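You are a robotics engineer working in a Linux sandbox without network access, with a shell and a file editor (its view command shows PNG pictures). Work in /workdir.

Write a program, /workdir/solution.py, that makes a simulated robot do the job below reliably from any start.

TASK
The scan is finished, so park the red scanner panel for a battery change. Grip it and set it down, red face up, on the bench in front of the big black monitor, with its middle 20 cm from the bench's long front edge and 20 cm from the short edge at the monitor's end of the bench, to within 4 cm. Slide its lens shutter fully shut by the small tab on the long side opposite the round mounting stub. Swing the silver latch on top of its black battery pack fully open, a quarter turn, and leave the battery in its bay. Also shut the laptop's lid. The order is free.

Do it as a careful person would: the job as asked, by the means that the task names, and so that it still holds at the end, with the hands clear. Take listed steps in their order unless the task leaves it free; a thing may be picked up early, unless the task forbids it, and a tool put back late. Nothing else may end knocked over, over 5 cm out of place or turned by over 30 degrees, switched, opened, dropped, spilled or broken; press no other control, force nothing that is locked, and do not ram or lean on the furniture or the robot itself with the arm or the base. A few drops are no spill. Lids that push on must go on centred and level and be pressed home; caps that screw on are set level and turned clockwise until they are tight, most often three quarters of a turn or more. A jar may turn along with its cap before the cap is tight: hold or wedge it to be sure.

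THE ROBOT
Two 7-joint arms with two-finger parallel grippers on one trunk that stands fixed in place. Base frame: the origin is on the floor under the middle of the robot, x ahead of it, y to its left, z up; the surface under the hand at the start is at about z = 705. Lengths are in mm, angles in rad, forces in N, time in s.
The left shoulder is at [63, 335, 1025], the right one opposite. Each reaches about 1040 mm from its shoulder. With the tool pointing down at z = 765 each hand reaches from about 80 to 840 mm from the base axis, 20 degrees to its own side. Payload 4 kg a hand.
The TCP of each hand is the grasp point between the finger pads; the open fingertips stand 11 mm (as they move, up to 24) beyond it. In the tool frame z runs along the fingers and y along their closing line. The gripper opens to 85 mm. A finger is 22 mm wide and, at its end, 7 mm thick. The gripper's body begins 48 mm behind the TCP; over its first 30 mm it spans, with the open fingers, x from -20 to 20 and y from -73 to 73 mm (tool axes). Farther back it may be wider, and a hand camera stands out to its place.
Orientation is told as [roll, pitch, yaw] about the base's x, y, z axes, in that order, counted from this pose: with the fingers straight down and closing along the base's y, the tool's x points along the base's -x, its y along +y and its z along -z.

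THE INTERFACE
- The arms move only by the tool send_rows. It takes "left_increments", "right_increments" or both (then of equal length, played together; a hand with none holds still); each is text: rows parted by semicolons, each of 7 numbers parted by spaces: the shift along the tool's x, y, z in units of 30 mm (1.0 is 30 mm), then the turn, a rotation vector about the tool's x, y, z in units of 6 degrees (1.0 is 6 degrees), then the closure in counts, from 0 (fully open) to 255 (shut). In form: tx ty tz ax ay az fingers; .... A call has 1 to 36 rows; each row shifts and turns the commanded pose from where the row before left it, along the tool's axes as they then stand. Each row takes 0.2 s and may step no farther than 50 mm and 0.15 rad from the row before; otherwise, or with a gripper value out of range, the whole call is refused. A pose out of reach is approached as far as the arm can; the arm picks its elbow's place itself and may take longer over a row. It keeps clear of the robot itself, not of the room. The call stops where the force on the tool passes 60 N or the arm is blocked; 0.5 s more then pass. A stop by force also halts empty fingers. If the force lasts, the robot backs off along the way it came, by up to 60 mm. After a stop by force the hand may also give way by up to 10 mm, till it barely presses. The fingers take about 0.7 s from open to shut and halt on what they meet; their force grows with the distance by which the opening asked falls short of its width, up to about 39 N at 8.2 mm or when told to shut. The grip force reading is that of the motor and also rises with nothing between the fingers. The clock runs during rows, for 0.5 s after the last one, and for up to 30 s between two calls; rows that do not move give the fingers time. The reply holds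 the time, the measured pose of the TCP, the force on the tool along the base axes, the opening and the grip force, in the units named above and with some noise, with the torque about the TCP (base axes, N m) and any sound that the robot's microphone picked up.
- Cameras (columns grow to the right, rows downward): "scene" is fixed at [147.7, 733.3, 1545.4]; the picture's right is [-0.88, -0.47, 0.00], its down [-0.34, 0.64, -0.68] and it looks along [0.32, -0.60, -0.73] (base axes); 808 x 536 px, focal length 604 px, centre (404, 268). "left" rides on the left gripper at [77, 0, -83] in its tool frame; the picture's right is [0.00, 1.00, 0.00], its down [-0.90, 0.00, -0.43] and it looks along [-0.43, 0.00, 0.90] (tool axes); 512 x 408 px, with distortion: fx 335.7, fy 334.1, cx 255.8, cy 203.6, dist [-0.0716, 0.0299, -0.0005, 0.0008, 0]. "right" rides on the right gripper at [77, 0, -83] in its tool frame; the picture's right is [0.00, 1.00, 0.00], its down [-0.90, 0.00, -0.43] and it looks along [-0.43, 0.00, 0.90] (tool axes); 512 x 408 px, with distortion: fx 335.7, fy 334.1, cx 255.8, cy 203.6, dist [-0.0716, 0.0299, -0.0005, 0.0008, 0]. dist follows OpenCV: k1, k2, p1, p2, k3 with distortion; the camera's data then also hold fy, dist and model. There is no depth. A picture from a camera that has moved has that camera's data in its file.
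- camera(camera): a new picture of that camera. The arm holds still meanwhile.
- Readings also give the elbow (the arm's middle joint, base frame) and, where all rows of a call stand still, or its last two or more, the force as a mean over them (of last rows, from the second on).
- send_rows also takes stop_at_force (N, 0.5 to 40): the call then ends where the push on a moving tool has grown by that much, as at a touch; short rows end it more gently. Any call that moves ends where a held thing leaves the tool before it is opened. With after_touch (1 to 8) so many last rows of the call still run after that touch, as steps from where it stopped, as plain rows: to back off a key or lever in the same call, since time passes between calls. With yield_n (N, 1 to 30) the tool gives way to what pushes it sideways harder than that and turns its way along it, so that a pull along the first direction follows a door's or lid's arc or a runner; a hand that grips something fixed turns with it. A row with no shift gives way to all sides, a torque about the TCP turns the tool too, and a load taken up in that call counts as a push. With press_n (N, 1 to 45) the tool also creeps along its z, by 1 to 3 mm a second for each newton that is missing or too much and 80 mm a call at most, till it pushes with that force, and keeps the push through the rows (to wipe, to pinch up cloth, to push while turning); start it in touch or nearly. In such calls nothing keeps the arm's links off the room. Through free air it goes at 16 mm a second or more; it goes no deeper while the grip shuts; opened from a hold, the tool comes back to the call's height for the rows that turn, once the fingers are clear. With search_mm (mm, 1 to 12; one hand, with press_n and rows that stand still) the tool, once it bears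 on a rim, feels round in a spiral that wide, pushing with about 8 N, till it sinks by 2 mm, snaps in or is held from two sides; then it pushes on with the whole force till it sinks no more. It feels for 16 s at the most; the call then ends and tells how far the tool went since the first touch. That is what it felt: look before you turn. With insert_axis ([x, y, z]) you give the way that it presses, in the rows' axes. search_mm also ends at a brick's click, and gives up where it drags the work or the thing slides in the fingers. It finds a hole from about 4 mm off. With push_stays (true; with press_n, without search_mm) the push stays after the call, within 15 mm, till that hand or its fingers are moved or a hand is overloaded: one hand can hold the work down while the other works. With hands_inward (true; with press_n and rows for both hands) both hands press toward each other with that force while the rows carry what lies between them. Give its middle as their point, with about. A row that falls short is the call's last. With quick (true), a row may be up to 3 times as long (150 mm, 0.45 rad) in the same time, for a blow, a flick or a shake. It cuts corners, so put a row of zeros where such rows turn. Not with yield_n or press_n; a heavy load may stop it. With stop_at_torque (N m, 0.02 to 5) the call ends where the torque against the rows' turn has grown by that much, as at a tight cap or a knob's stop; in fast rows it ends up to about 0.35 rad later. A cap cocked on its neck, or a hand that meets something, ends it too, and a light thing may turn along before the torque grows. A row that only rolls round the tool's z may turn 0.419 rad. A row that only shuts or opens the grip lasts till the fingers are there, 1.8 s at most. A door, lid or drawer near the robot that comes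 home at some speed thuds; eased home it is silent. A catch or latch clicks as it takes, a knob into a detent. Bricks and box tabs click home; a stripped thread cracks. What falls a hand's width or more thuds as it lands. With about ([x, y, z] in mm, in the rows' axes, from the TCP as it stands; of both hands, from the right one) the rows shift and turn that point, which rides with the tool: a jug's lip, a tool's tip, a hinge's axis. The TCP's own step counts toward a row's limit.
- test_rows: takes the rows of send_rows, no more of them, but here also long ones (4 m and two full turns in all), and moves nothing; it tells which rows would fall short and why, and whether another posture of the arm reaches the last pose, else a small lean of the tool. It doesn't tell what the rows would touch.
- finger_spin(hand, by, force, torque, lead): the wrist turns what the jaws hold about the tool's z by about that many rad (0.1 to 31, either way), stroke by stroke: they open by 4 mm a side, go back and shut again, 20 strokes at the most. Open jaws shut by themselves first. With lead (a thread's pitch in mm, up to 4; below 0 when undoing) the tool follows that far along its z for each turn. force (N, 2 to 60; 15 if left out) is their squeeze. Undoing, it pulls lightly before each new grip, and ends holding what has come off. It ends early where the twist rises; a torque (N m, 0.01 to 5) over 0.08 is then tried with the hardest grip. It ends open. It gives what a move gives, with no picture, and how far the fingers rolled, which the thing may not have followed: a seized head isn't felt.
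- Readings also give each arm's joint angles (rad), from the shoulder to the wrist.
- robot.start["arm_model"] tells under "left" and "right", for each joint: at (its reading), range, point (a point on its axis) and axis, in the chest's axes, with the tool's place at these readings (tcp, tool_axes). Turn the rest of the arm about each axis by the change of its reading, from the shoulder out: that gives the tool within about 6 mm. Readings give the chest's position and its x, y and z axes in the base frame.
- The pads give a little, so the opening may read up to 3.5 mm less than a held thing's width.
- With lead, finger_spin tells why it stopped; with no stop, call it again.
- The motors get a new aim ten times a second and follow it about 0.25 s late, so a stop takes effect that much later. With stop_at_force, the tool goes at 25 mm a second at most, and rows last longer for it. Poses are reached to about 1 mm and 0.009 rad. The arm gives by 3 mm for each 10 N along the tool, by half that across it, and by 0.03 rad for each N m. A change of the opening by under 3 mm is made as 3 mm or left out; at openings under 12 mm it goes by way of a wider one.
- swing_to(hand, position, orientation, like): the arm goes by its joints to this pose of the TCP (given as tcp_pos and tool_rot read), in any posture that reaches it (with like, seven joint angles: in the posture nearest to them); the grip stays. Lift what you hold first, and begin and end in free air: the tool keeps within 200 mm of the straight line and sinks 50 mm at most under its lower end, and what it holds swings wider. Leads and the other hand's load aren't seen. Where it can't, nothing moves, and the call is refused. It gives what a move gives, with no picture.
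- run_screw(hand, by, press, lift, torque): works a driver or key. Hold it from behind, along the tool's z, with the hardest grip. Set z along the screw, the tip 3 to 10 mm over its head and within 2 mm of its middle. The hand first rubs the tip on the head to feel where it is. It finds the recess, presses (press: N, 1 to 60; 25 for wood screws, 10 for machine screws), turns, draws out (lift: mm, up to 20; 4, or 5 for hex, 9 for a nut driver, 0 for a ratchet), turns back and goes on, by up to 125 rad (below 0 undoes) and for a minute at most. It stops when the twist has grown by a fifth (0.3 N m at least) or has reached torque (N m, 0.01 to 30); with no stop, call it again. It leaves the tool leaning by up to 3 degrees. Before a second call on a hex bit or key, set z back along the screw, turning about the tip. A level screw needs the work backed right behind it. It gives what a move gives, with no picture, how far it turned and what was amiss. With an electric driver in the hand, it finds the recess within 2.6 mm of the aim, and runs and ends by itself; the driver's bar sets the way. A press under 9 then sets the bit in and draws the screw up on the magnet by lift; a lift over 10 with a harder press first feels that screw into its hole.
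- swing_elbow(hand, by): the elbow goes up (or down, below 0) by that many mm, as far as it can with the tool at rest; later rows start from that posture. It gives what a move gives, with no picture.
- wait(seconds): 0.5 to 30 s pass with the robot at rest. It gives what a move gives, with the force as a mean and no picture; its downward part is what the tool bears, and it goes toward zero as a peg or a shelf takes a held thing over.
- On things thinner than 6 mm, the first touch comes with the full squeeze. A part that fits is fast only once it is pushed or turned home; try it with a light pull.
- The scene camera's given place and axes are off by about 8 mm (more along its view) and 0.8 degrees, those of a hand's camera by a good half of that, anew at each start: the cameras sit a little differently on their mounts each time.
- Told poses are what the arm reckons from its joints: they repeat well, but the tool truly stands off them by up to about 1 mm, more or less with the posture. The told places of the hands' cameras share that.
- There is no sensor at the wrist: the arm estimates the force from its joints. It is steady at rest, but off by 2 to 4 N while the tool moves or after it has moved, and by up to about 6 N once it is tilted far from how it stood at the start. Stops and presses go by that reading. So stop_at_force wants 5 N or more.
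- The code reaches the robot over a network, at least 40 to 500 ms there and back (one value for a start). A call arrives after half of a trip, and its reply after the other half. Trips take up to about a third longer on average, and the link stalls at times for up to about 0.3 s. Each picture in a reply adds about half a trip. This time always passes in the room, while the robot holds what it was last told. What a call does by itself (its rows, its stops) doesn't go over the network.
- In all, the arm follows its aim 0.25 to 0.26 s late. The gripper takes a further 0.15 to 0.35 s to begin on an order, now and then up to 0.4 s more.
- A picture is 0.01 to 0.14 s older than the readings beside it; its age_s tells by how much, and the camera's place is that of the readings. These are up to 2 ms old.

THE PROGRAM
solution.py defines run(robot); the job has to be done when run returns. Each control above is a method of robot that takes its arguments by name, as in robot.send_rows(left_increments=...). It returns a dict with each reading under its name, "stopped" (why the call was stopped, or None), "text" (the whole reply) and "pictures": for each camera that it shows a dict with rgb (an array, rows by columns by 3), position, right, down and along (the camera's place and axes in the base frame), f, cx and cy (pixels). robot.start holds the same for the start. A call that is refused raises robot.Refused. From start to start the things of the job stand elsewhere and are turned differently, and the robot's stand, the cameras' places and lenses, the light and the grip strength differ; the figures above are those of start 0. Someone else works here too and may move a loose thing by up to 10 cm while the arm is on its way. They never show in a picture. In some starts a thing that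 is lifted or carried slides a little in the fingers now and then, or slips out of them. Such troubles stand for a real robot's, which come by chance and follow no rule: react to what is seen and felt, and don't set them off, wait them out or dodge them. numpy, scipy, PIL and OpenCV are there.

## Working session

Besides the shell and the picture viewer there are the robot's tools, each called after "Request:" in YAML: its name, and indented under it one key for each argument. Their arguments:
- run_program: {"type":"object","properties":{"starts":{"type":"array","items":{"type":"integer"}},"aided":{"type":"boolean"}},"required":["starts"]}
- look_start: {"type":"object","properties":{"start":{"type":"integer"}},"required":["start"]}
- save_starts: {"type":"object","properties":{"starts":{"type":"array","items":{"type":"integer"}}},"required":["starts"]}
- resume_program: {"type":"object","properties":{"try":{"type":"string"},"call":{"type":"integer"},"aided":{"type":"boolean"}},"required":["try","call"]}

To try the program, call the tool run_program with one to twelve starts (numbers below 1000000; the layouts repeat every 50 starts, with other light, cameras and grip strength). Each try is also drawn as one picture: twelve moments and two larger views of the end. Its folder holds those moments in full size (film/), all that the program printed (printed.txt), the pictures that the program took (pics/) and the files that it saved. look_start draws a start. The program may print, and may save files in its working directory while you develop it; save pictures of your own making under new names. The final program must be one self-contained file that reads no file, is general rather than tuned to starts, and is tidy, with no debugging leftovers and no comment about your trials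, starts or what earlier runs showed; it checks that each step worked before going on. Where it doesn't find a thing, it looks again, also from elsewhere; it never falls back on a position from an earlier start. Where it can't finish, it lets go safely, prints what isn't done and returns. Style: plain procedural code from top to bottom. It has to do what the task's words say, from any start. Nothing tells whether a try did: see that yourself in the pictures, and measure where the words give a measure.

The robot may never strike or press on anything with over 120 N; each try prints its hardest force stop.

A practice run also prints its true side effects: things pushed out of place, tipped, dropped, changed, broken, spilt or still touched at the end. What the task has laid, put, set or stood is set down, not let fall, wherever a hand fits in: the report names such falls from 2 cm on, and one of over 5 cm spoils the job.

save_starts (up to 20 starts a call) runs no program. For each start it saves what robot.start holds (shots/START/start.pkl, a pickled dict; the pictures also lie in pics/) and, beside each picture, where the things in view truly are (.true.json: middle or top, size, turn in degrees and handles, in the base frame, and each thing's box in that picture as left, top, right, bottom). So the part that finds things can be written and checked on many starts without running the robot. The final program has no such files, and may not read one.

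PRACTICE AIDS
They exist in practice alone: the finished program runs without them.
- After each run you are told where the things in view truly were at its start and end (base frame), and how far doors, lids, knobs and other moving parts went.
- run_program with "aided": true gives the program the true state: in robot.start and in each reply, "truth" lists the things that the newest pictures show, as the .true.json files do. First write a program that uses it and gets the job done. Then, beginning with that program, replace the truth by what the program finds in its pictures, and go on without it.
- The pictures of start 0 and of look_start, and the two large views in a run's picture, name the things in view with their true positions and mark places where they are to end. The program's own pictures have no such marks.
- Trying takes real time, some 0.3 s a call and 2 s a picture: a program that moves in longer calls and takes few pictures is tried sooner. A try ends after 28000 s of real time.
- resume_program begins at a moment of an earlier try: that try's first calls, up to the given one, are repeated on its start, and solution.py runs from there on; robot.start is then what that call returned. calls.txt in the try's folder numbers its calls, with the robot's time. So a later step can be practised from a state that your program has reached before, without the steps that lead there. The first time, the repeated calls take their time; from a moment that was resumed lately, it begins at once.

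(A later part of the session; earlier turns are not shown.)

```bash
cd /workdir/dev && ls -la && cat build.sh && cat p0_head.py p3_plan.py p4_move.py
```

```text
total 188
drwxr-xr-x 2 agent agent  4096 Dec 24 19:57 .
drwxr-xr-x 7 agent agent  4096 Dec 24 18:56 ..
-rwxr-xr-x 1 agent agent   307 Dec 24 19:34 build.sh
-rw-r--r-- 1 agent agent 39419 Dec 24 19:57 clean.py
-rw-r--r-- 1 agent agent  2943 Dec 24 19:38 devtail.py
-rw-r--r-- 1 agent agent   883 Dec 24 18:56 e1.py
-rw-r--r-- 1 agent agent  1022 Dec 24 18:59 e2.py
-rw-r--r-- 1 agent agent  2303 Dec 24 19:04 e3.py
-rw-r--r-- 1 agent agent  2135 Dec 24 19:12 e4.py
-rw-r--r-- 1 agent agent   781 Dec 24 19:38 ev.py
-rw-r--r-- 1 agent agent   692 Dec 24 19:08 f1.py
-rw-r--r-- 1 agent agent  2763 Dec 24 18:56 lib0.py
-rw-r--r-- 1 agent agent   252 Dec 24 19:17 m1.py
-rw-r--r-- 1 agent agent   742 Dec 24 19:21 m2.py
-rw-r--r-- 1 agent agent  1044 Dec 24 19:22 m3.py
-rw-r--r-- 1 agent agent   897 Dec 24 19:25 m4.py
-rw-r--r-- 1 agent agent   442 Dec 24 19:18 mounts.pkl
-rw-r--r-- 1 agent agent  3001 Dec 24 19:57 p0_head.py
-rw-r--r-- 1 agent agent 11123 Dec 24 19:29 p1_vision.py
-rw-r--r-- 1 agent agent  5889 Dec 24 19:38 p2_vision.py
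-rw-r--r-- 1 agent agent  5736 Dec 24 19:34 p3_plan.py
-rw-r--r-- 1 agent agent  4817 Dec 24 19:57 p4_move.py
-rw-r--r-- 1 agent agent  8853 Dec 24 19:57 p5_main.py
-rw-r--r-- 1 agent agent   484 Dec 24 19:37 sheet.py
-rw-r--r-- 1 agent agent   846 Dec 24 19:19 t1.py
-rw-r--r-- 1 agent agent  3872 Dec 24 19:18 t2.py
-rw-r--r-- 1 agent agent  1219 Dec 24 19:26 t3.py
-rw-r--r-- 1 agent agent  1050 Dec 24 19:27 t4.py
-rw-r--r-- 1 agent agent  1153 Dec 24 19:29 t5.py
-rw-r--r-- 1 agent agent  2466 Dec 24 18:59 vt.py
-rw-r--r-- 1 agent agent  1656 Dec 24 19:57 x1.py
#!/bin/bash
cd /workdir/dev
cat p0_head.py p1_vision.py p2_vision.py p3_plan.py p4_move.py p5_main.py > clean.py
if [ "$1" = "final" ]; then cp clean.py ../solution.py; else cat clean.py devtail.py $2 > ../solution.py; fi
python3 -c "import sys; sys.path.insert(0,'/workdir'); import solution; print('ok')"
"""Shut the laptop, park the scanner panel, shut its lens shutter and open its battery latch.

Lengths are in mm and angles in rad. A pose is (position, axes) in the base frame.
A place is (x, y, yaw) of a thing on the bench.
"""
import itertools

import cv2
import numpy as np
from scipy.ndimage import gaussian_filter1d
from scipy.optimize import least_squares
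from scipy.spatial.transform import Rotation

DEG = np.pi / 180
UP = np.array([0.0, 0.0, 1.0])
BENCH_Z = 705.0
EDGE_DISTANCE = 200.0
CARRY_HEIGHT = 32.0
CLEAR_HEIGHT = 200.0

# The robot.
TOOL_DOWN = np.diag([-1.0, 1.0, -1.0])
SIDE = {"left": 1, "right": -1}
SHOULDER = {"left": np.array([60.0, 330.0, 1025.0]), "right": np.array([60.0, -330.0, 1025.0])}
UPPER_ARM, FOREARM, WRIST_TO_TCP = 421.0, 314.0, 310.0
STAND_FRONT = 150.0
REST = {"left": np.array([290.0, 600.0, 1170.0]), "right": np.array([290.0, -600.0, 1170.0])}
OPEN, LOOSE, SHUT = 0, 125, 255
SHUT_TIP, PUSHER_HALF_WIDTH, PUSHER_HALF_THICKNESS = 24.0, 11.0, 7.0
CAMERA_PLACE = np.array([77.0, 0.0, -83.0])
CAMERA_AXES = np.array([[0.0, -0.90259, -0.4305], [1.0, 0.0, 0.0], [0.0, -0.4305, 0.90259]])

# The panel in its own frame: origin on the bench under its middle, x from the stub to the
# shutter, y from the keys to the battery.
RED_BACK, RED_FRONT, RED_END, RED_TOP = -20.7, 120.4, 160.5, 67.3
GREEN_KEY = np.array([-39.0, -82.0, 70.7])
PANEL_CORNERS = np.array([(-68, -162, 0), (128, -162, 0), (142, 50, 0), (128, 162, 0),
                          (-68, 162, 0), (-121, 32, 0), (-121, -32, 0), (-68, -162, 0)])
PANEL_MIDDLE = np.array([12.0, 0.0, 0.0])
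PANEL_WEIGHT = 20.5
OVERVIEW_SPOT = np.array([20.0, 25.0, 0.0])
NECK = np.array([-93.5, 0.0, 35.0])
NECK_WIDTH = 38.0
TAB_SHUT_Y = 12.0
LATCH_PIVOT = np.array([-44.0, 52.0, 0.0])

# The laptop in its own frame: origin on the bench under the hinge's middle, x to the rear.
LAPTOP_FRONT, LAPTOP_SIDE, LAPTOP_TOP = -288.0, 201.0, 30.0
HINGE = np.array([0.0, 0.0, 40.0])
SCREEN_TOP, LID_BACK = 238.0, 8.0

readings = {}
aims = {}
closure = {hand: OPEN for hand in SIDE}
mounts = {hand: np.zeros(6) for hand in SIDE}
finger_pictures = {hand: [] for hand in SIDE}
panel_spots = [np.array([420.0, y, BENCH_Z]) for y in (-250, 50, 320, -520)]


class Trouble(Exception):
    """A step that did not work."""


# ---------------------------------------------------------------- geometry

def unit(vector):
    vector = np.asarray(vector, float)
    return vector / np.linalg.norm(vector, axis=-1, keepdims=True)


def turn(axis, angle):
    vectors = np.multiply.outer(angle, np.eye(3)["xyz".index(axis)])
    return Rotation.from_rotvec(vectors.reshape(-1, 3)).as_matrix().reshape(np.shape(angle) + (3, 3))


def wrap(angle):
    return (angle + np.pi) % (2 * np.pi) - np.pi


def to_base(place, points):
    return np.asarray(points, float) @ turn("z", place[2]).T + [place[0], place[1], BENCH_Z]


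def to_local(place, points):
    return (np.asarray(points, float) - [place[0], place[1], BENCH_Z]) @ turn("z", place[2])



# ---------------------------------------------------------------- reach and planning

def tool_axes(yaw, pitch=0.0, roll=0.0):
    """Fingers down and closing along y at this yaw, then pitched about y and rolled about x."""
    return turn("x", roll) @ turn("y", -pitch) @ turn("z", yaw) @ TOOL_DOWN


def pose_at(place, position, axes):
    return to_base(place, position), turn("z", place[2]) @ axes


def looking_pose(eye, target, yaw):
    along = unit(np.subtract(target, eye))
    down = unit(np.cross(along, turn("z", yaw)[:, 1]))
    axes = np.column_stack([np.cross(down, along), down, along]) @ CAMERA_AXES.T
    return eye - axes @ CAMERA_PLACE, axes


def posture(hand, position, axes):
    """The seven joint angles for tool poses, with the elbow up."""
    wrist = position - WRIST_TO_TCP * axes[..., 2] - SHOULDER[hand]
    span = np.linalg.norm(wrist, axis=-1)
    heading = np.arctan2(wrist[..., 1], wrist[..., 0])
    elbow = np.arccos(np.clip((span ** 2 - UPPER_ARM ** 2 - FOREARM ** 2) / (2 * UPPER_ARM * FOREARM), -1, 1))
    shoulder = np.arccos(wrist[..., 2] / span) - np.arctan2(FOREARM * np.sin(elbow),
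                                                           UPPER_ARM + FOREARM * np.cos(elbow))
    forearm = turn("z", heading) @ turn("y", shoulder + elbow)
    bend = np.swapaxes(forearm, -1, -2) @ axes
    side = SIDE[hand]
    return np.stack([-side * heading, shoulder, 0 * span, elbow,
                     side * np.arctan2(bend[..., 1, 2], bend[..., 0, 2]),
                     np.arccos(np.clip(bend[..., 2, 2], -1, 1)),
                     side * np.arctan2(-bend[..., 2, 1], bend[..., 2, 0])], -1)


def strain(joints):
    """How near a run of postures comes to the joints' ends: 1 at an end, 0.8 if well clear."""
    nearness = np.abs(joints - [0, 0, 0, 1.4, 0, 0, 0]) / [2.5, 2.2, 3, 1.13, 2.5, 2.04, 3.05]
    jump = np.abs(np.diff(joints, axis=-2)).max((-1, -2), initial=0) > np.pi
    return np.maximum(nearness.max((-1, -2)), 0.8) + jump


def easiest_first(runs, hands=tuple(SIDE)):
    """Pairs of a hand and a run of poses, sorted by the arm's strain and its way to the run."""
    def cost(option):
        hand, poses = option
        joints = np.array([posture(hand, *pose) for pose in poses])
        way = np.abs(joints[0] - readings[hand + "_joint angles"]).sum()
        return strain(joints) + 0.01 * way + 0.04 * is_parked(hand)
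    return sorted(itertools.product(hands, runs), key=cost)[:4]


def neck_poses(yaw, roll):
    """Hover, entry and holding poses on the stub's neck, in the panel's frame.

    Leaning away from the panel wedges the fingers between the stub's flange and collar,
    so that the panel hangs level.
    """
    entry, hold = tool_axes(yaw, 4 * DEG, roll), tool_axes(yaw, 13 * DEG, roll)
    depth = 4 - 13 * abs(roll)
    return [(NECK + (depth - 200) * entry[:, 2], entry), (NECK + depth * entry[:, 2], entry),
            (NECK + depth * hold[:, 2], hold)]


def routes(start, goal, laptop):
    """Runs of places from start to goal that clear the laptop and the robot, with their costs."""
    progress = np.linspace(0, 1, 21)
    outline = np.linspace(PANEL_CORNERS[:-1], PANEL_CORNERS[1:], 8).reshape(-1, 3)
    found, costs = [], []
    for crosswise, askew in itertools.product((-90, 90), (0, -12, 12, -24, 24)):
        yaw = goal[2] + (crosswise + askew) * DEG
        end = to_base([*goal[:2], yaw], -PANEL_MIDDLE)
        short_turn = wrap(yaw - start[2])
        for sweep, lane, turning in itertools.product(
                (short_turn, short_turn - np.copysign(2 * np.pi, short_turn)),
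                (end[0] - 25, end[0], start[0]), ((0, 1), (0, 0.5), (0.4, 1))):
            route = np.column_stack([np.interp(progress, (0, 0.2, 0.8, 1), (start[0], lane, lane, end[0])),
                                     np.interp(progress, (0, 1), (start[1], end[1])),
                                     np.interp(progress, turning, (start[2], start[2] + sweep))])
            points = np.array([to_base(place, outline) for place in route])
            x, y, _ = np.moveaxis(to_local(laptop, points), -1, 0)
            gaps = np.minimum(np.maximum(LAPTOP_FRONT - x, np.abs(y) - LAPTOP_SIDE),
                              points[..., 0] - STAND_FRONT).min(1)
            if abs(sweep) < 1.6 * np.pi and gaps.min() >= min(15, gaps[0]):
                found.append(route)
                costs.append(0.01 * abs(sweep) + 0.001 * abs(askew) - 0.001 * min(gaps[1:].min(), 30))
    return np.array(found), np.array(costs)


def carry_plans(start, goal, laptop):
    """For each way to hold the panel its best route, the easiest first: (hand, poses, grip, route)."""
    places, costs = routes(start, goal, laptop)
    if len(places) == 0:
        return []
    turned = turn("z", places[..., 2])
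    origins = places * [1, 1, 0] + (BENCH_Z + CARRY_HEIGHT) * UP
    plans = []
    for hand, yaw, roll in itertools.product(SIDE, (0, np.pi), np.array([0, -9, 9, -18, 18]) * DEG):
        grip = neck_poses(yaw, roll)
        approach = [posture(hand, *pose_at(start, *pose)) for pose in grip]
        carry = posture(hand, origins + turned @ grip[-1][0], turned @ grip[-1][1])
        strains = strain(np.concatenate([np.broadcast_to(approach, (len(carry), 3, 7)), carry], 1))
        best = np.argmin(strains + costs)
        if strains[best] < 1.1:
            poses = [pose_at(start, *pose) for pose in grip]
            poses += [raised(pose_at(place, *grip[-1]), CARRY_HEIGHT) for place in places[best]]
            cost = strains[best] + costs[best] + 0.25 * abs(roll) + 0.005 * is_parked(hand)
            plans.append((cost, hand, poses, grip, places[best]))
    return [plan[1:] for plan in sorted(plans, key=lambda plan: plan[0])]


# ---------------------------------------------------------------- moving and looking

def tool_pose(hand):
    axes = Rotation.from_euler("xyz", readings[hand + "_tool_rot"]).as_matrix() @ TOOL_DOWN
    return np.array(readings[hand + "_tcp_pos"], float), axes


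def raised(pose, height):
    return pose[0] + height * UP, pose[1]


def is_parked(hand):
    return np.linalg.norm(tool_pose(hand)[0] - REST[hand]) < 30


def load(hand):
    return -readings[hand + "_ft_force"][2]


def rows_through(hand, poses, step, spin):
    position, axes = aims[hand]
    rows = []
    for target, target_axes in poses:
        shift, twist = target - position, Rotation.from_matrix(axes.T @ target_axes).as_rotvec()
        count = int(max(np.linalg.norm(shift) / step, np.linalg.norm(twist) / spin)) + 1
        for _ in range(count):
            numbers = np.append(axes.T @ shift / 30, twist / (6 * DEG)) / count
            rows.append(" ".join(f"{number:.4f}" for number in numbers) + f" {closure[hand]}")
            axes = axes @ Rotation.from_rotvec(twist / count).as_matrix()
        position = target
    return rows


def play(robot, hand, poses, step, spin, force=None):
    """Plays rows through the poses; tells why they were stopped, or None."""
    rows = rows_through(hand, poses, step, spin)
    limit = {} if force is None else {"stop_at_force": force}
    for first in range(0, len(rows), 36):
        readings.update(robot.send_rows(**{hand + "_increments": "; ".join(rows[first:first + 36])}, **limit))
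        if readings["stopped"]:
            break
    aims[hand] = tool_pose(hand) if readings["stopped"] else poses[-1]
    return readings["stopped"]


def move(robot, hand, poses, step=30.0, spin=0.05, guard=None):
    """Goes through the poses, where nothing should stop the tool."""
    stopped = play(robot, hand, poses, step, spin, guard)
    if stopped or np.linalg.norm(tool_pose(hand)[0] - poses[-1][0]) > 15:
        raise Trouble(stopped or f"the {hand} arm fell short")


def feel(robot, hand, pose, force, step=1.0):
    """Creeps toward the pose; tells whether the tool met something."""
    return play(robot, hand, [pose], step, 0.05, force) is not None


def set_fingers(robot, hand, counts):
    if closure[hand] != counts:
        closure[hand] = counts
        play(robot, hand, [aims[hand]] * 4, 1.0, 0.05)
    return readings[hand + "_gripper_width"]


def let_go(robot, hand):
    """Sets down what the hand holds and takes the open hand up into free air."""
    if closure[hand] != OPEN and readings[hand + "_gripper_width"] > 20:
        for _ in range(3):
            if closure[hand] == SHUT and load(hand) > 7:
                feel(robot, hand, raised(tool_pose(hand), -CARRY_HEIGHT - 20), max(load(hand) - 3, 6), 2.5)
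        set_fingers(robot, hand, OPEN)
    rise = max(BENCH_Z + CLEAR_HEIGHT - tool_pose(hand)[0][2], 80 * (closure[hand] != OPEN))
    if rise > 10:
        play(robot, hand, [raised(aims[hand], rise)], 20.0, 0.05)
    set_fingers(robot, hand, OPEN)


def swing(robot, hand, pose):
    let_go(robot, hand)
    orientation = Rotation.from_matrix(pose[1] @ TOOL_DOWN).as_euler("xyz")
    like = np.clip(posture(hand, *pose), -3, 3)
    readings.update(robot.swing_to(hand=hand, position=pose[0].tolist(),
                                   orientation=orientation.tolist(), like=like.tolist()))
    aims[hand] = tool_pose(hand) if readings["stopped"] else pose
    if readings["stopped"]:
        raise Trouble(readings["stopped"])


def rest(robot, hand):
    if not is_parked(hand):
        swing(robot, hand, (REST[hand], tool_axes(-130 * DEG * SIDE[hand])))


def begin(robot, options):
    """Swings to the first pose of the first option whose hand reaches all of its poses."""
    for option in options:
        hand, poses = option[:2]
        rest(robot, "left" if hand == "right" else "right")
        try:
            swing(robot, hand, poses[0])
        except robot.Refused:
            continue
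        rows = "; ".join(rows_through(hand, poses, 1000.0, np.pi))
        if len(poses) == 1 or "fall short" not in robot.test_rows(**{hand + "_increments": rows})["text"]:
            return option
    raise Trouble("out of reach")


def take_view(robot, hand):
    """A picture with the fingers open; each one also refines the camera's mount."""
    picture = robot.camera(camera=hand)["pictures"][hand]
    finger_pictures[hand].append(np.asarray(picture["rgb"], np.float32).max(2))
    mount = fit_mount(picture, np.mean(finger_pictures[hand], 0))
    if mount is not None:
        mounts[hand] = mount
    return make_view(picture, mounts[hand])


def look(robot, eye, target, yaws, hands=tuple(SIDE)):
    hand, _ = begin(robot, easiest_first([[looking_pose(eye, target, yaw)] for yaw in yaws], hands))
    return take_view(robot, hand)
```

```bash
cd /workdir/dev && cat p5_main.py && cat x1.py && cat devtail.py
```

```text
# ---------------------------------------------------------------- the laptop and the bench

def find_laptop(robot):
    for x, y, yaw in ((670, 210, np.pi), (760, 120, np.pi), (600, 300, np.pi), (800, 200, 0)):
        view = look(robot, np.array([x - 170.0, y - 20, 1260]), (x, y, BENCH_Z), [yaw], ["left"])
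        laptop = fit_laptop(view)
        if laptop is not None:
            return laptop
    raise Trouble("the laptop is not in sight")


def find_goal(robot, laptop):
    for x, y, yaw in ((-480, 150, np.pi), (-540, 230, np.pi / 2), (-450, 80, -np.pi / 2)):
        target = to_base(laptop, [x, y, 0])
        goal = fit_goal(look(robot, target + [0, -40, 520], target, [yaw], ["left"]), laptop)
        if goal is not None:
            return goal
    raise Trouble("the bench's edges are not in sight")


def look_at_lid(robot, laptop):
    eye, target = to_base(laptop, [(-430, -40, 530), (-100, 0, 90)])
    return lid_angle(look(robot, eye, target, laptop[2] + np.array([0, np.pi]), ["left"]), laptop)


def lid_poses(laptop, angle, yaw):
    """The shut fingers' way from above the lid to behind it, and along its arc."""
    def pose(angle, radius, behind):
        axes = tool_axes(yaw, min(0.6 * angle, 1.0))
        return pose_at(laptop, on_lid(angle, radius, behind) - SHUT_TIP * axes[:, 2], axes)
    start = angle + 9 * DEG
    return ([pose(start, 370, -150), pose(start, 315, 14)]
            + [pose(along, 240, 14) for along in np.linspace(start, 3 * DEG, 16)])


def shut_lid(robot, laptop):
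    angle = look_at_lid(robot, laptop) or np.pi / 2
    hand, poses = begin(robot, easiest_first([lid_poses(laptop, angle, yaw) for yaw in (0, np.pi)], ["left"]))
    set_fingers(robot, hand, SHUT)
    move(robot, hand, poses[1:2])
    move(robot, hand, poses[2:3], guard=10)
    for first in range(3, len(poses), 5):
        move(robot, hand, poses[first:first + 5], guard=15)
    touched = feel(robot, hand, raised(poses[-1], -32), 8)
    gap = tool_pose(hand)[0][2] - SHUT_TIP - (BENCH_Z + HINGE[2] + LID_BACK)
    if not touched or gap > 4 or look_at_lid(robot, laptop) is not None:
        raise Trouble("the lid did not come home")
    return True


# ---------------------------------------------------------------- the panel

def find_panel(robot):
    """The panel's place and a view from above; looks first where it should be, then all along the bench."""
    for spot in list(panel_spots):
        for aside in ((0, 0), (0, 0), (-40, 30), (30, -40)):
            view = look(robot, spot + [*aside, 450], spot + RED_TOP * UP, np.arange(12) * np.pi / 6)
            place = rough_panel(view)
            if place is None:
                break
            looked_at, spot = spot, to_base(place, OVERVIEW_SPOT)
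            place = fit_panel(view, place)
            if place is not None and np.linalg.norm(spot - looked_at) < 50:
                expect_panel(place)
                return place, view
    raise Trouble("the panel is not in sight")


def expect_panel(place):
    panel_spots[:-4] = [to_base(place, OVERVIEW_SPOT)]


def check_panel(robot, hand, place):
    """The panel's place once more, from where the hand now is."""
    view = take_view(robot, hand)
    place = fit_panel(view, place)
    if place is None:
        raise Trouble("the panel is not where it was")
    return place, view


def grip_neck(robot, hand, place, grip):
    _, entry, hold = (pose_at(place, *pose) for pose in grip)
    move(robot, hand, [(entry[0] - 110 * entry[1][:, 2], entry[1])])
    move(robot, hand, [(entry[0] - 45 * entry[1][:, 2], entry[1])], guard=6)
    move(robot, hand, [entry], guard=8)
    if set_fingers(robot, hand, LOOSE) > NECK_WIDTH + 10:
        raise Trouble("the fingers are not round the stub's neck")
    move(robot, hand, [hold], spin=0.03)
    if abs(set_fingers(robot, hand, SHUT) - NECK_WIDTH) > 4:
        raise Trouble("the fingers did not shut on the stub's neck")


def park_panel(robot, goal, laptop):
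    """True if the panel lies at the goal; else carries it there, low over the bench."""
    place, _ = find_panel(robot)
    if np.linalg.norm(to_base(place, PANEL_MIDDLE)[:2] - goal[:2]) < 15:
        return True
    hand, _, grip, route = begin(robot, carry_plans(place, goal, laptop))
    place, _ = check_panel(robot, hand, place)
    grip_neck(robot, hand, place, grip)
    stages = [[place]] + [route[first:first + 4] for first in range(1, len(route), 4)]
    for stage, step in zip(stages, [5.0] + [15.0] * len(stages)):
        move(robot, hand, [raised(pose_at(stop, *grip[-1]), CARRY_HEIGHT) for stop in stage], step)
        expect_panel(stage[-1])
        if load(hand) < PANEL_WEIGHT / 2 or abs(readings[hand + "_gripper_width"] - NECK_WIDTH) > 4:
            raise Trouble("the panel does not hang in the fingers")
    let_go(robot, hand)
    return False


def push_home(robot, hand, poses):
    """Lowers the shut fingers and pushes through the poses, the last of which lies beyond the end stop."""
    set_fingers(robot, hand, SHUT)
    move(robot, hand, [(np.append(poses[0][0][:2], BENCH_Z + CLEAR_HEIGHT), poses[0][1])], spin=0.1)
    move(robot, hand, [(np.append(poses[0][0][:2], BENCH_Z + 160), poses[0][1])])
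    move(robot, hand, poses[:1], guard=6)
    move(robot, hand, poses[1:-1], guard=12)
    feel(robot, hand, poses[-1], 7)
    position, axes = tool_pose(hand)
    move(robot, hand, [(position + 5 * unit(poses[-2][0] - poses[-1][0]), axes)])
    let_go(robot, hand)


def shutter_poses(place, tab_y, yaw):
    touching = 4 + PUSHER_HALF_THICKNESS
    return [pose_at(place, (143, y + touching, 36 + SHUT_TIP), tool_axes(yaw))
            for y in (tab_y + 12, TAB_SHUT_Y + 8, TAB_SHUT_Y - 10)]


def shut_shutter(robot):
    """True if the shutter is shut; else pushes its tab home."""
    place, _ = find_panel(robot)
    eye, target = to_base(place, [(265, 28, 320), (80, 28, 60)])
    runs = [[looking_pose(eye, target, place[2] + yaw)] + shutter_poses(place, 46, yaw) for yaw in (0, np.pi)]
    hand, poses = begin(robot, easiest_first(runs))
    yaw = np.pi * (poses[-1][1][:, 1] @ turn("z", place[2])[:, 1] < 0)
    place, view = check_panel(robot, hand, place)
    tab_y = tab_position(view, place)
    if tab_y is None:
        raise Trouble("the shutter's tab is not in sight")
    if tab_y < TAB_SHUT_Y + 2.5:
        return True
    push_home(robot, hand, shutter_poses(place, tab_y, yaw))
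    return False


def latch_poses(place, yaw):
    def touching(angle):
        behind = 3 + PUSHER_HALF_WIDTH * abs(np.cos(angle)) + PUSHER_HALF_THICKNESS * abs(np.sin(angle))
        return on_latch(angle, 41, -behind, 107 + SHUT_TIP)
    way = [touching(angle) for angle in np.arange(-15, 76, 10) * DEG] + [touching(np.pi / 2) - [0, 10, 0]]
    return [pose_at(place, point, tool_axes(yaw)) for point in way]


def open_latch(robot):
    """True if the latch is fully open; else swings it open by its fin."""
    place, view = find_panel(robot)
    if latch_angle(view, place) > 85 * DEG:
        return True
    runs = [latch_poses(place, yaw) for yaw in (0, np.pi)]
    hand, poses = begin(robot, easiest_first([[raised(run[0], 130)] + run for run in runs]))
    yaw = np.pi * (poses[-1][1][:, 1] @ turn("z", place[2])[:, 1] < 0)
    place, _ = check_panel(robot, hand, place)
    push_home(robot, hand, latch_poses(place, yaw))
    return False


# ---------------------------------------------------------------- the job

def see_to(robot, tries, step, *arguments):
    """Repeats a step until it gives a result; None if it never does."""
    for _ in range(tries):
        try:
            result = step(robot, *arguments)
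            if result is not False:
                return result
        except (Trouble, robot.Refused) as trouble:
            print(f"{step.__name__}: {trouble}")
            for hand in SIDE:
                let_go(robot, hand)
    return None


def run(robot):
    readings.update(robot.start)
    for hand in SIDE:
        aims[hand] = tool_pose(hand)
        finger_pictures[hand].append(np.asarray(robot.start["pictures"][hand]["rgb"], np.float32).max(2))

    laptop = see_to(robot, 2, find_laptop)
    goal = None if laptop is None else see_to(robot, 2, find_goal, laptop)
    done = {"shutting the lid": laptop is not None and see_to(robot, 3, shut_lid, laptop)}

    # The second round looks everything over, and mends what has changed meanwhile.
    for _ in range(2):
        done["parking the panel"] = goal is not None and see_to(robot, 10, park_panel, goal, laptop)
        done["shutting the shutter"] = see_to(robot, 5, shut_shutter)
        done["opening the latch"] = see_to(robot, 5, open_latch)

    for hand in SIDE:
        see_to(robot, 2, rest, hand)
    missing = [name for name, worked in done.items() if not worked]
    print("Not done: " + ", ".join(missing) if missing else "All done.")
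def _run(robot):
    readings.update(robot.start)
    for hand in SIDE:
        aims[hand] = tool_pose(hand)
        finger_pictures[hand].append(np.asarray(robot.start["pictures"][hand]["rgb"], np.float32).max(2))
    T={t['name']:t for t in robot.start['truth']}
    B=T['bench space in front of the monitor']['top']; pv=T['laptop lid']['pivot']
    goal=np.array([B[0]-10,B[1]-20,0]); laptop=np.array([pv[0],pv[1],3*DEG])
    place,_=find_panel(robot)
    hand, _, grip, route = begin(robot, carry_plans(place, goal, laptop))
    _log(readings['text'][:300].replace('\n',' | '))
    place, _ = check_panel(robot, hand, place)
    grip_neck(robot, hand, place, grip)
    def tr():
        r=robot.r.camera(camera='scene'); P=[t for t in r['truth'] if t['name']=='red scanner panel']
        d=tool_pose(hand)[0]-aims[hand][0]; e=aims[hand][1]@Rotation.from_matrix(aims[hand][1].T@tool_pose(hand)[1]).as_rotvec()
        _log('        off',d.round(1),e.round(3),P and (P[0]['centre'],P[0]['yaw'],P[0]['tilt'],P[0]['foot_top_z']))
    def w(n,s=1.0):
        tr()
        for i in range(n): readings.update(robot.wait(seconds=s)); tr()
    play(robot,hand,[raised(pose_at(place,*grip[-1]),32)],5,0.05); w(4)
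    for first in range(1,len(route),5):
        play(robot,hand,[raised(pose_at(p,*grip[-1]),32) for p in route[first:first+5]],15,0.05); w(0)
    w(2)
    play(robot,hand,[raised(pose_at(route[-1],*grip[-1]),0)],2.5,0.05); w(3)
    set_fingers(robot,hand,OPEN); w(2)
    let_go(robot,hand)
    feel(robot,hand,pose_at(route[-1],(50,0,60),tool_axes(0) if grip[0][1][1,1]>0 else tool_axes(np.pi)),8,3); _log(readings['stopped']); let_go(robot,hand)


# ---- development logging
import pickle, time, traceback
_LOG = []; _VIEWS = []
def _fmt(v):
    if isinstance(v, (np.ndarray, list, tuple)):
        try: return np.array2string(np.asarray(v, float), precision=3, suppress_small=True, max_line_width=300)
        except Exception: return str(v)
    return str(v)
def _log(*a): _LOG.append("%6.1f " % readings.get("clock", 0) + " ".join(_fmt(x) for x in a))
_T = {}
class _Spy:
    def __init__(self, robot): self.r = robot; self.start = robot.start; self.Refused = robot.Refused
    def __getattr__(self, name):
        def call(**kw):
            try: r = getattr(self.r, name)(**kw)
            except self.r.Refused as e:
                _log("REFUSED", name, str(e)[:200]); raise
            if name == "camera":
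                for t in r.get("truth", []): _T[t["name"]] = t
                p = r["pictures"][kw["camera"]]
                _VIEWS.append(dict(hand=kw["camera"], pic=p, truth=r.get("truth"), clock=readings["clock"]))
                P = _T.get("red scanner panel", {})
                _log("  camera", len(_VIEWS) - 1, kw["camera"], "truth", P.get("centre"), P.get("yaw"), P.get("tilt"), [_T.get(k, {}).get("now") for k in ("lens shutter", "battery latch", "laptop lid")])
            elif name == "test_rows": _log("  test", r["text"][:250])
            else:
                h = kw.get("hand") or ("left" if "left_increments" in kw else "right")
                _LOG.append("%6.1f   %s %s %s %s F%s T%s w%s q%s %s %s %s" % (r["clock"], name[:5], h, r[h + "_tcp_pos"], r[h + "_tool_rot"], r[h + "_ft_force"], r[h + "_torque"], r[h + "_gripper_width"], np.round(r[h + "_joint angles"], 1), kw.get("stop_at_force", ""), (r["stopped"] or "")[:110], [l for l in r["text"].split("\n") if "heard" in l] or ""))
            return r
        return call
def _wrap(name):
    f = globals()[name]
    def g(*a, **k):
        if name in _STEPS: _log("==", name)
        try: r = f(*a, **k)
        except Trouble as e:
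            if name in _STEPS: _log("TROUBLE", name, e)
            raise
        if name == "fit_mount" and r is not None: _log("   ", name, np.r_[r[:3], r[3:] / DEG])
        elif name in ("lid_angle", "latch_angle") and r is not None: _log("   ", name, round(r / DEG, 1))
        elif name in ("fit_panel", "rough_panel", "fit_laptop", "fit_goal") and r is not None: _log("   ", name, np.r_[r[:2], r[2] / DEG].round(1))
        else: _log("   ", name, r)
        return r
    g.__name__ = name; globals()[name] = g
_STEPS = ("find_laptop", "find_goal", "shut_lid", "park_panel", "shut_shutter", "open_latch")
for _n in _STEPS + ("fit_mount", "fit_panel", "rough_panel", "fit_laptop", "fit_goal", "lid_angle", "latch_angle", "tab_position"): _wrap(_n)
_run = run
def run(robot):
    try: _run(_Spy(robot))
    finally:
        open("log.txt", "w").write("\n".join(_LOG) + "\n")
        pickle.dump(dict(views=_VIEWS, start=robot.start), open("log.pkl", "wb"))
```

```bash
cd /workdir/dev && cat p1_vision.py p2_vision.py
```

```text
# ---------------------------------------------------------------- pictures

def make_view(picture, mount=None):
    """A picture with its camera; mount corrects a hand camera's told place and axes."""
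    view = {
        "rgb": np.asarray(picture["rgb"], np.float32),
        "eye": np.array(picture["position"], float),
        "axes": np.column_stack([picture["right"], picture["down"], picture["along"]]),
        "matrix": np.array([[picture["f"], 0, picture["cx"]],
                            [0, picture.get("fy", picture["f"]), picture["cy"]], [0, 0, 1.0]]),
        "dist": np.array(picture.get("dist", np.zeros(5)), float),
    }
    free = np.zeros(view["rgb"].shape[:2], np.uint8)
    free[2:-2, 2:-2] = 1
    if mount is not None:
        in_tool = remounted(dict(view, eye=CAMERA_PLACE, axes=CAMERA_AXES), mount)
        for side in (-1, 1):
            finger = [(x, side * y, z) for x in (-14, 14)
                      for y, z in ((39, 14), (55, 14), (39, -45), (62, -15), (80, -45))]
            outline = cv2.convexHull(project(in_tool, finger).astype(np.int32))
            cv2.fillConvexPoly(free, outline, 0)
        view = remounted(view, mount)
    view["free"] = free.astype(np.float32)
    return view


def remounted(view, mount):
    return dict(view, eye=view["eye"] + view["axes"] @ mount[:3],
                axes=view["axes"] @ Rotation.from_rotvec(mount[3:]).as_matrix())


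def project(view, points):
    local = (np.asarray(points, float) - view["eye"]) @ view["axes"]
    flat = np.clip(local[..., :2] / np.maximum(local[..., 2:], 1.0), -3, 3)
    x, y = flat[..., 0], flat[..., 1]
    k1, k2, p1, p2, k3 = view["dist"]
    r2 = x * x + y * y
    scale = 1 + r2 * (k1 + r2 * (k2 + r2 * k3))
    bent = np.stack([x * scale + 2 * p1 * x * y + p2 * (r2 + 2 * x * x),
                     y * scale + p1 * (r2 + 2 * y * y) + 2 * p2 * x * y], -1)
    return bent * np.diag(view["matrix"])[:2] + view["matrix"][:2, 2]


def sample(image, pixels):
    grid = np.asarray(pixels, np.float32)
    grid = grid.reshape(-1, grid.shape[-2], 2)
    values = cv2.remap(image, grid[..., 0], grid[..., 1], cv2.INTER_LINEAR)
    return values.reshape(np.shape(pixels)[:-1] + image.shape[2:])


def look_up(view, image, points):
    """The image's values at points of the room, and which of these are in sight."""
    pixels = project(view, points)
    return sample(image, pixels), sample(view["free"], pixels) > 0.99


def level_grid(xs, ys, z):
    return np.stack(np.broadcast_arrays(np.asarray(xs)[:, None], np.asarray(ys)[None, :], z), -1)


def edge_samples(edges, spacing):
    """Points, directions and outward directions along edges given as (start, end, outward)."""
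    rows = []
    for start, end, outward in edges:
        start, end = np.array(start, float), np.array(end, float)
        count = int(np.linalg.norm(end - start) / spacing) + 1
        rows += [(point, unit(end - start), outward) for point in np.linspace(start, end, count)]
    return np.array(rows, float).transpose(1, 0, 2)


def edge_normals(view, points, along, outward):
    pixels = project(view, points)
    tangent = unit(project(view, points + along) - pixels)
    normal = tangent[..., ::-1] * [1, -1]
    sign = np.sign(np.sum(normal * (project(view, points + outward) - pixels), -1, keepdims=True))
    return pixels, normal * sign


def edge_hits(image, free, pixels, normals, reach):
    """Where the image falls most steeply along each normal, and by how much (0 if hidden)."""
    steps = np.arange(-reach - 3, reach + 3.1, 0.5)
    spots = pixels[:, None] + steps[:, None] * normals[:, None]
    profile = gaussian_filter1d(sample(image, spots), 1.5, axis=1)
    fall = profile[:, :-8] - profile[:, 8:]
    steps = steps[4:-4]
    peak = fall.max(1)
    near = np.abs(steps - steps[fall.argmax(1)][:, None]) <= 3
    weight = np.maximum(fall - 0.5 * peak[:, None], 0) * near + 1e-9
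    offset = weight @ steps / weight.sum(1)
    return pixels + offset[:, None] * normals, peak * (sample(free, spots).min(1) > 0.99)


def fit_mount(picture, brightness):
    """A hand camera's error on its mount, from the outline of the open fingers, or None."""
    view = dict(make_view(picture), eye=CAMERA_PLACE, axes=CAMERA_AXES)
    edges = []
    for side in (-1, 1):
        inner, outer, tip = 42.5 * side, 49.5 * side, 11.0
        edges += [((10, inner + side, tip - 1.2), (10, outer - side, tip - 1.2), (0, 0, 1)),
                  ((10.7, outer, tip - 4), (10.7, outer, tip - 8), (0, side, 0)),
                  ((7, inner, tip), (-7, inner, tip), (0, -side, 0)),
                  ((-10.7, inner, tip - 5), (-10.7, inner, tip - 30), (0, -side, 0))]
    points, along, outward = edge_samples(edges, 1.0)
    dark = -cv2.GaussianBlur(brightness / np.percentile(brightness, 70), (0, 0), 1.0)

    span = np.arange(-12.0, 12.1)
    shifts = np.stack(np.meshgrid(span, span, 1.5 * span), -1).reshape(-1, 1, 3)
    normals = edge_normals(view, points, along, outward)[1]
    pixels = project(view, points - shifts @ CAMERA_AXES.T)
    contrast = sample(dark, pixels - 3 * normals) - sample(dark, pixels + 3 * normals)
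    mount = np.append(shifts[np.minimum(contrast, 0.4).mean(1).argmax(), 0], np.zeros(3))

    spread = np.array([4, 4, 6, 0.3 * DEG, 0.3 * DEG, 0.3 * DEG])
    for reach in (5, 3):
        pixels, normals = edge_normals(remounted(view, mount), points, along, outward)
        hits, fall = edge_hits(dark, view["free"], pixels, normals, reach)
        clear = fall > 0.12

        def misfit(scaled):
            moved = project(remounted(view, scaled * spread), points)
            return np.append(np.sum((moved - hits) * normals, 1)[clear] / 2, scaled)

        fit = least_squares(misfit, mount / spread, loss="soft_l1")
        mount = fit.x * spread
    good = np.zeros(len(points), bool)
    good[clear] = np.abs(fit.fun[:-6]) < 0.75
    return mount if good.reshape(2, -1).mean(1).min() > 0.7 else None


# ---------------------------------------------------------------- finding the panel

def colour_maps(view):
    red, green, blue = cv2.GaussianBlur(view["rgb"], (0, 0), 1.0).transpose(2, 0, 1)
    is_red = (red - np.maximum(green, blue) > 0.2 * (red + green) + 4) & (blue > 0.55 * green)
    is_green = green - np.maximum(red, blue) > 0.08 * (red + green) + 5
    return is_red.astype(np.float32), is_green.astype(np.float32)


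def rough_panel(view):
    """The place that best explains the red area and the dark strip beside it, or None."""
    cell = 4.0
    xs, ys = np.arange(-80, 1000, cell), np.arange(-1000, 800, cell)
    grid = level_grid(xs, ys, BENCH_Z + RED_TOP)
    red, seen = look_up(view, colour_maps(view)[0], grid)
    count, labels, stats, _ = cv2.connectedComponentsWithStats(((red > 0.5) & seen).astype(np.uint8))
    if count < 2 or stats[1:, cv2.CC_STAT_AREA].max() * cell ** 2 < 8000:
        return None
    spots = grid[labels == 1 + stats[1:, cv2.CC_STAT_AREA].argmax()]
    box_yaw = cv2.minAreaRect(spots[:, :2].astype(np.float32))[2] * DEG

    model = level_grid(np.arange(-62, 150, 6.0), np.arange(-189, 190, 6.0), RED_TOP).reshape(-1, 3)
    on_face = (model[:, 0] > RED_BACK) & (model[:, 0] < RED_FRONT) & (np.abs(model[:, 1]) < RED_END)
    on_strip = (model[:, 0] < RED_BACK - 4) & (np.abs(model[:, 1]) < 150)
    on_key = np.linalg.norm(model - GREEN_KEY, axis=1) < 14
    brightness = view["rgb"].mean(2)
    is_dark = brightness < 0.6 * np.median(view["rgb"][..., 0][colour_maps(view)[0] > 0])
    layers = np.dstack([*colour_maps(view), is_dark]).astype(np.float32)
    best, best_score = None, 0.0
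    for yaw in box_yaw + np.arange(4) * np.pi / 2:
        local = spots @ turn("z", yaw)
        low, high = np.percentile(local, [0.3, 99.7], axis=0)
        for x in (low[0] - RED_BACK, high[0] - RED_FRONT):
            for y in (low[1] + RED_END, high[1] - RED_END):
                place = np.array([*(turn("z", yaw) @ [x, y, 0])[:2], yaw])
                values, seen = look_up(view, layers, to_base(place, model))
                red, green, dark = (values * seen[:, None]).T
                score = (np.sum((2 * red - seen)[on_face]) - red[~on_face].sum()
                         + np.sum((2 * dark - seen)[on_strip]) + 40 * green[on_key].sum())
                if score > best_score:
                    best, best_score = place, score
    return best


def fit_panel(view, place):
    """The exact place from the red face's edges and the green key, or None if they don't fit."""
    red = view["rgb"][..., 0] - view["rgb"][..., 1]
    green = colour_maps(view)[1]
    eye = to_local(place, view["eye"])
    back_end = 150 if eye[0] > RED_BACK else 35
    edges = [((RED_BACK, -150, RED_TOP), (RED_BACK, back_end, RED_TOP), (-1, 0, 0))]
    front_z = RED_TOP if eye[0] < RED_FRONT + 30 else RED_TOP - 5
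    edges.append(((RED_FRONT, -140, front_z), (RED_FRONT, 140, front_z), (1, 0, 0)))
    for side in (-1, 1):
        if side * eye[1] < RED_END:
            edges.append(((RED_BACK + 8, side * RED_END, RED_TOP),
                          (RED_FRONT - 8, side * RED_END, RED_TOP), (0, side, 0)))
    points, along, outward = edge_samples(edges, 4.0)
    is_end = outward[:, 1] != 0
    pixel = np.linalg.norm(eye - [50, 0, RED_TOP]) / view["matrix"][0, 0]
    ring = GREEN_KEY + level_grid(np.arange(-24, 24.1), np.arange(-24, 24.1), 0).reshape(-1, 3)

    def lying(state, local):
        tipped = Rotation.from_rotvec([state[3] * DEG, state[4] * DEG, 0]).apply(local)
        return to_base(state, tipped) + 2 * state[5] * UP

    state = np.append(place, np.zeros(3))
    for reach in (16, 7, 3):
        axes = turn("z", state[2])
        pixels, normals = edge_normals(view, lying(state, points), along @ axes.T, outward @ axes.T)
        hits, fall = edge_hits(red, view["free"], pixels, normals, max(3, round(reach / pixel)))
        clear = fall > max(10, 0.4 * np.percentile(fall, 90))
        on_key, seen = look_up(view, green, lying(state, ring))
        on_key = (on_key > 0.5) & seen
        has_key = 200 < on_key.sum() < 380
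        key = project(view, lying(state, ring[on_key].mean(0))) if has_key else np.zeros(2)
        if clear.sum() < 25:
            return None

        def misfit(state):
            across = np.sum((project(view, lying(state, points)) - hits) * normals, 1)[clear]
            off_key = (project(view, lying(state, GREEN_KEY)) - key) * has_key
            return np.concatenate([across * pixel / 1.5, off_key * pixel, 2 * state[3:]])

        fit = least_squares(misfit, state, loss="soft_l1", x_scale=[1, 1, 0.01, 1, 1, 1])
        state = fit.x
    good = np.abs(fit.fun[:-5]) < 1.0
    face = to_base(state, level_grid(np.arange(-10, 111, 10), np.arange(-150, 151, 10), RED_TOP))
    on_face, seen = look_up(view, colour_maps(view)[0], face)
    if good.sum() < 25 or good.mean() < 0.75 or not seen.any() or on_face[seen].mean() < 0.8:
        return None
    key_in_sight = look_up(view, green, lying(state, ring))[1].all()
    if not has_key and (key_in_sight or np.sum(good & is_end[clear]) < 8):
        return None
    return np.array([state[0], state[1], wrap(state[2])])



# ---------------------------------------------------------------- finding the rest

def log_colour(view):
    return np.log(cv2.GaussianBlur(view["rgb"], (0, 0), 0.8) + 10)


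def fit_laptop(view):
    """The laptop's place from the outline of its dark base on the pale bench, or None."""
    brightness = log_colour(view).mean(2)
    edges = [((LAPTOP_FRONT, -180, 0), (LAPTOP_FRONT, 180, 0), (-1, 0, 0))]
    edges += [((LAPTOP_FRONT + 15, y, LAPTOP_TOP), (-60, y, LAPTOP_TOP), (0, np.sign(y), 0))
              for y in (-LAPTOP_SIDE, LAPTOP_SIDE)]
    points, _, outward = edge_samples(edges, 25.0)
    place = np.array([950.0, 200.0, 0.0])
    for reach, step, yaws, near in ((250, 10, 4 * np.arange(-5, 6), 10), (16, 2, np.arange(-4, 5), 4)):
        span = np.arange(-reach, reach + 1, step)
        origins = level_grid(place[0] + span, place[1] + span, BENCH_Z).reshape(-1, 1, 3)
        bands = points + np.multiply.outer([near, 30, -near, -40, -80], outward)
        fits = []
        for yaw in place[2] + yaws * DEG:
            values, seen = look_up(view, brightness, origins + bands[:, None] @ turn("z", yaw).T)
            contrast = np.clip(values[:2].min(0) - values[2:].max(0), 0, 0.5) * seen.all(0)
            best = contrast.sum(1).argmax()
            fits.append((contrast[best], np.array([*origins[best, 0, :2], yaw])))
        contrast, place = max(fits, key=lambda fit: fit[0].sum())
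    shares = [np.mean(contrast[outward @ edge[2] > 0.5] > 0.2) for edge in edges]
    return place if shares[0] > 0.7 and min(shares) > 0.35 else None


def on_lid(angle, radius, behind=0.0, y=0.0):
    """A point in the laptop's frame, so far out from the hinge and so far behind the lid."""
    return HINGE + turn("y", angle) @ [-radius, y, behind]


def lid_angle(view, laptop):
    """How far the lid is open, from the lit screen's top edge; None if no screen shows."""
    colour = log_colour(view)
    angles = np.arange(50, 116) * DEG
    (screen, seen), (bezel, also_seen) = (
        look_up(view, colour, to_base(laptop, [[on_lid(angle, radius, y=y) for y in range(-140, 141, 10)]
                                               for angle in angles]))
        for radius in (SCREEN_TOP - 12, SCREEN_TOP + 10))
    lit = seen & also_seen & (screen[..., 2] > screen[..., 0] - 0.05)
    contrast = np.percentile((screen - bezel)[..., 2] * lit, 40, axis=1)
    if contrast.max() < 0.8:
        return None
    return np.average(angles, weights=np.maximum(contrast - 0.8 * contrast.max(), 0))


def bench_edge(view, start, heading, length):
    """The first straight edge met on the bench from start along heading: (point, normal) or None."""
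    colour = log_colour(view)
    distances, along = np.arange(-12, 600, 2.0), np.arange(-length / 2, length / 2, 3.0)
    headings = heading + np.arange(-8, 8.1, 0.5) * DEG
    strength = np.zeros((len(headings), len(distances) - 12))
    for row, yaw in enumerate(headings):
        values, seen = look_up(view, colour, to_base([*start[:2], yaw], level_grid(distances, along, 0)))
        step = values[:-4] - values[4:]
        sharp = step[4:-4] - (step[:-8] + step[8:]) / 2
        sharp *= (seen[:-12] & seen[12:])[..., None]
        strength[row] = np.abs(np.median(sharp, axis=1)).max(1)
    strong = np.flatnonzero(strength.max(0) > 0.06)
    if len(strong) == 0:
        return None
    window = strength[:, :strong[0] + 12]
    row, column = np.unravel_index(window.argmax(), window.shape)
    normal = turn("z", headings[row])[:, 0]
    return start + distances[column + 6] * normal, normal


def fit_goal(view, laptop):
    """The goal from the bench's front and short edges; its yaw is the bench's. None if unseen."""
    before_laptop = to_base(laptop, [LAPTOP_FRONT - 40, 100, 0])
    front = bench_edge(view, before_laptop, np.pi, 220)
    if front is None or np.linalg.norm(front[0] - before_laptop) < EDGE_DISTANCE:
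        return None
    yaw = np.arctan2(-front[1][1], -front[1][0])
    short = bench_edge(view, (front[0] + before_laptop) / 2, yaw + np.pi / 2, 260)
    if short is None or abs(short[1] @ front[1]) > 4 * DEG:
        return None
    normals = np.array([front[1][:2], short[1][:2]])
    offsets = np.array([front[0] @ front[1], short[0] @ short[1]]) - EDGE_DISTANCE
    return np.append(np.linalg.solve(normals, offsets), yaw)


def tab_position(view, place):
    """The y of the shutter's grey tab on the panel's black side, or None."""
    ys = np.arange(-12, 68, 0.5)
    points = [[(x, y, z) for x, z in ((133, 50), (137, 50), (141, 48), (141, 42))] for y in ys]
    values, seen = look_up(view, log_colour(view).mean(2), to_base(place, points))
    band = np.convolve(values.mean(1), np.ones(13) / 13, "same")
    contrast = band[20:-20] - np.maximum(band[:-40], band[40:])
    if not seen.all() or contrast.max() < 0.25:
        return None
    return np.average(ys[20:-20], weights=np.maximum(contrast - 0.7 * contrast.max(), 0))


def on_latch(angle, radius, ahead, z):
    """A point in the panel's frame, so far out from the latch's pivot and so far ahead of it."""
    return LATCH_PIVOT + turn("z", -angle) @ [ahead, radius, z]


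def latch_angle(view, place):
    """How far the latch is open, from its bar over the red face; 0 where it isn't over it."""
    redness = log_colour(view) @ np.array([1, -1, 0], np.float32)
    angles = np.arange(50, 111) * DEG
    left, bar, right = (
        look_up(view, redness, to_base(place, [[on_latch(angle, radius, ahead + across, 102)
                                                for radius in range(40, 56, 3) for across in (-3, 0, 3)]
                                               for angle in angles]))[0].mean(1)
        for ahead in (-12, 0, 12))
    contrast = np.minimum(left, right) - bar
    if contrast.max() < 0.25:
        return 0.0
    return np.average(angles, weights=np.maximum(contrast - 0.7 * contrast.max(), 0))
```

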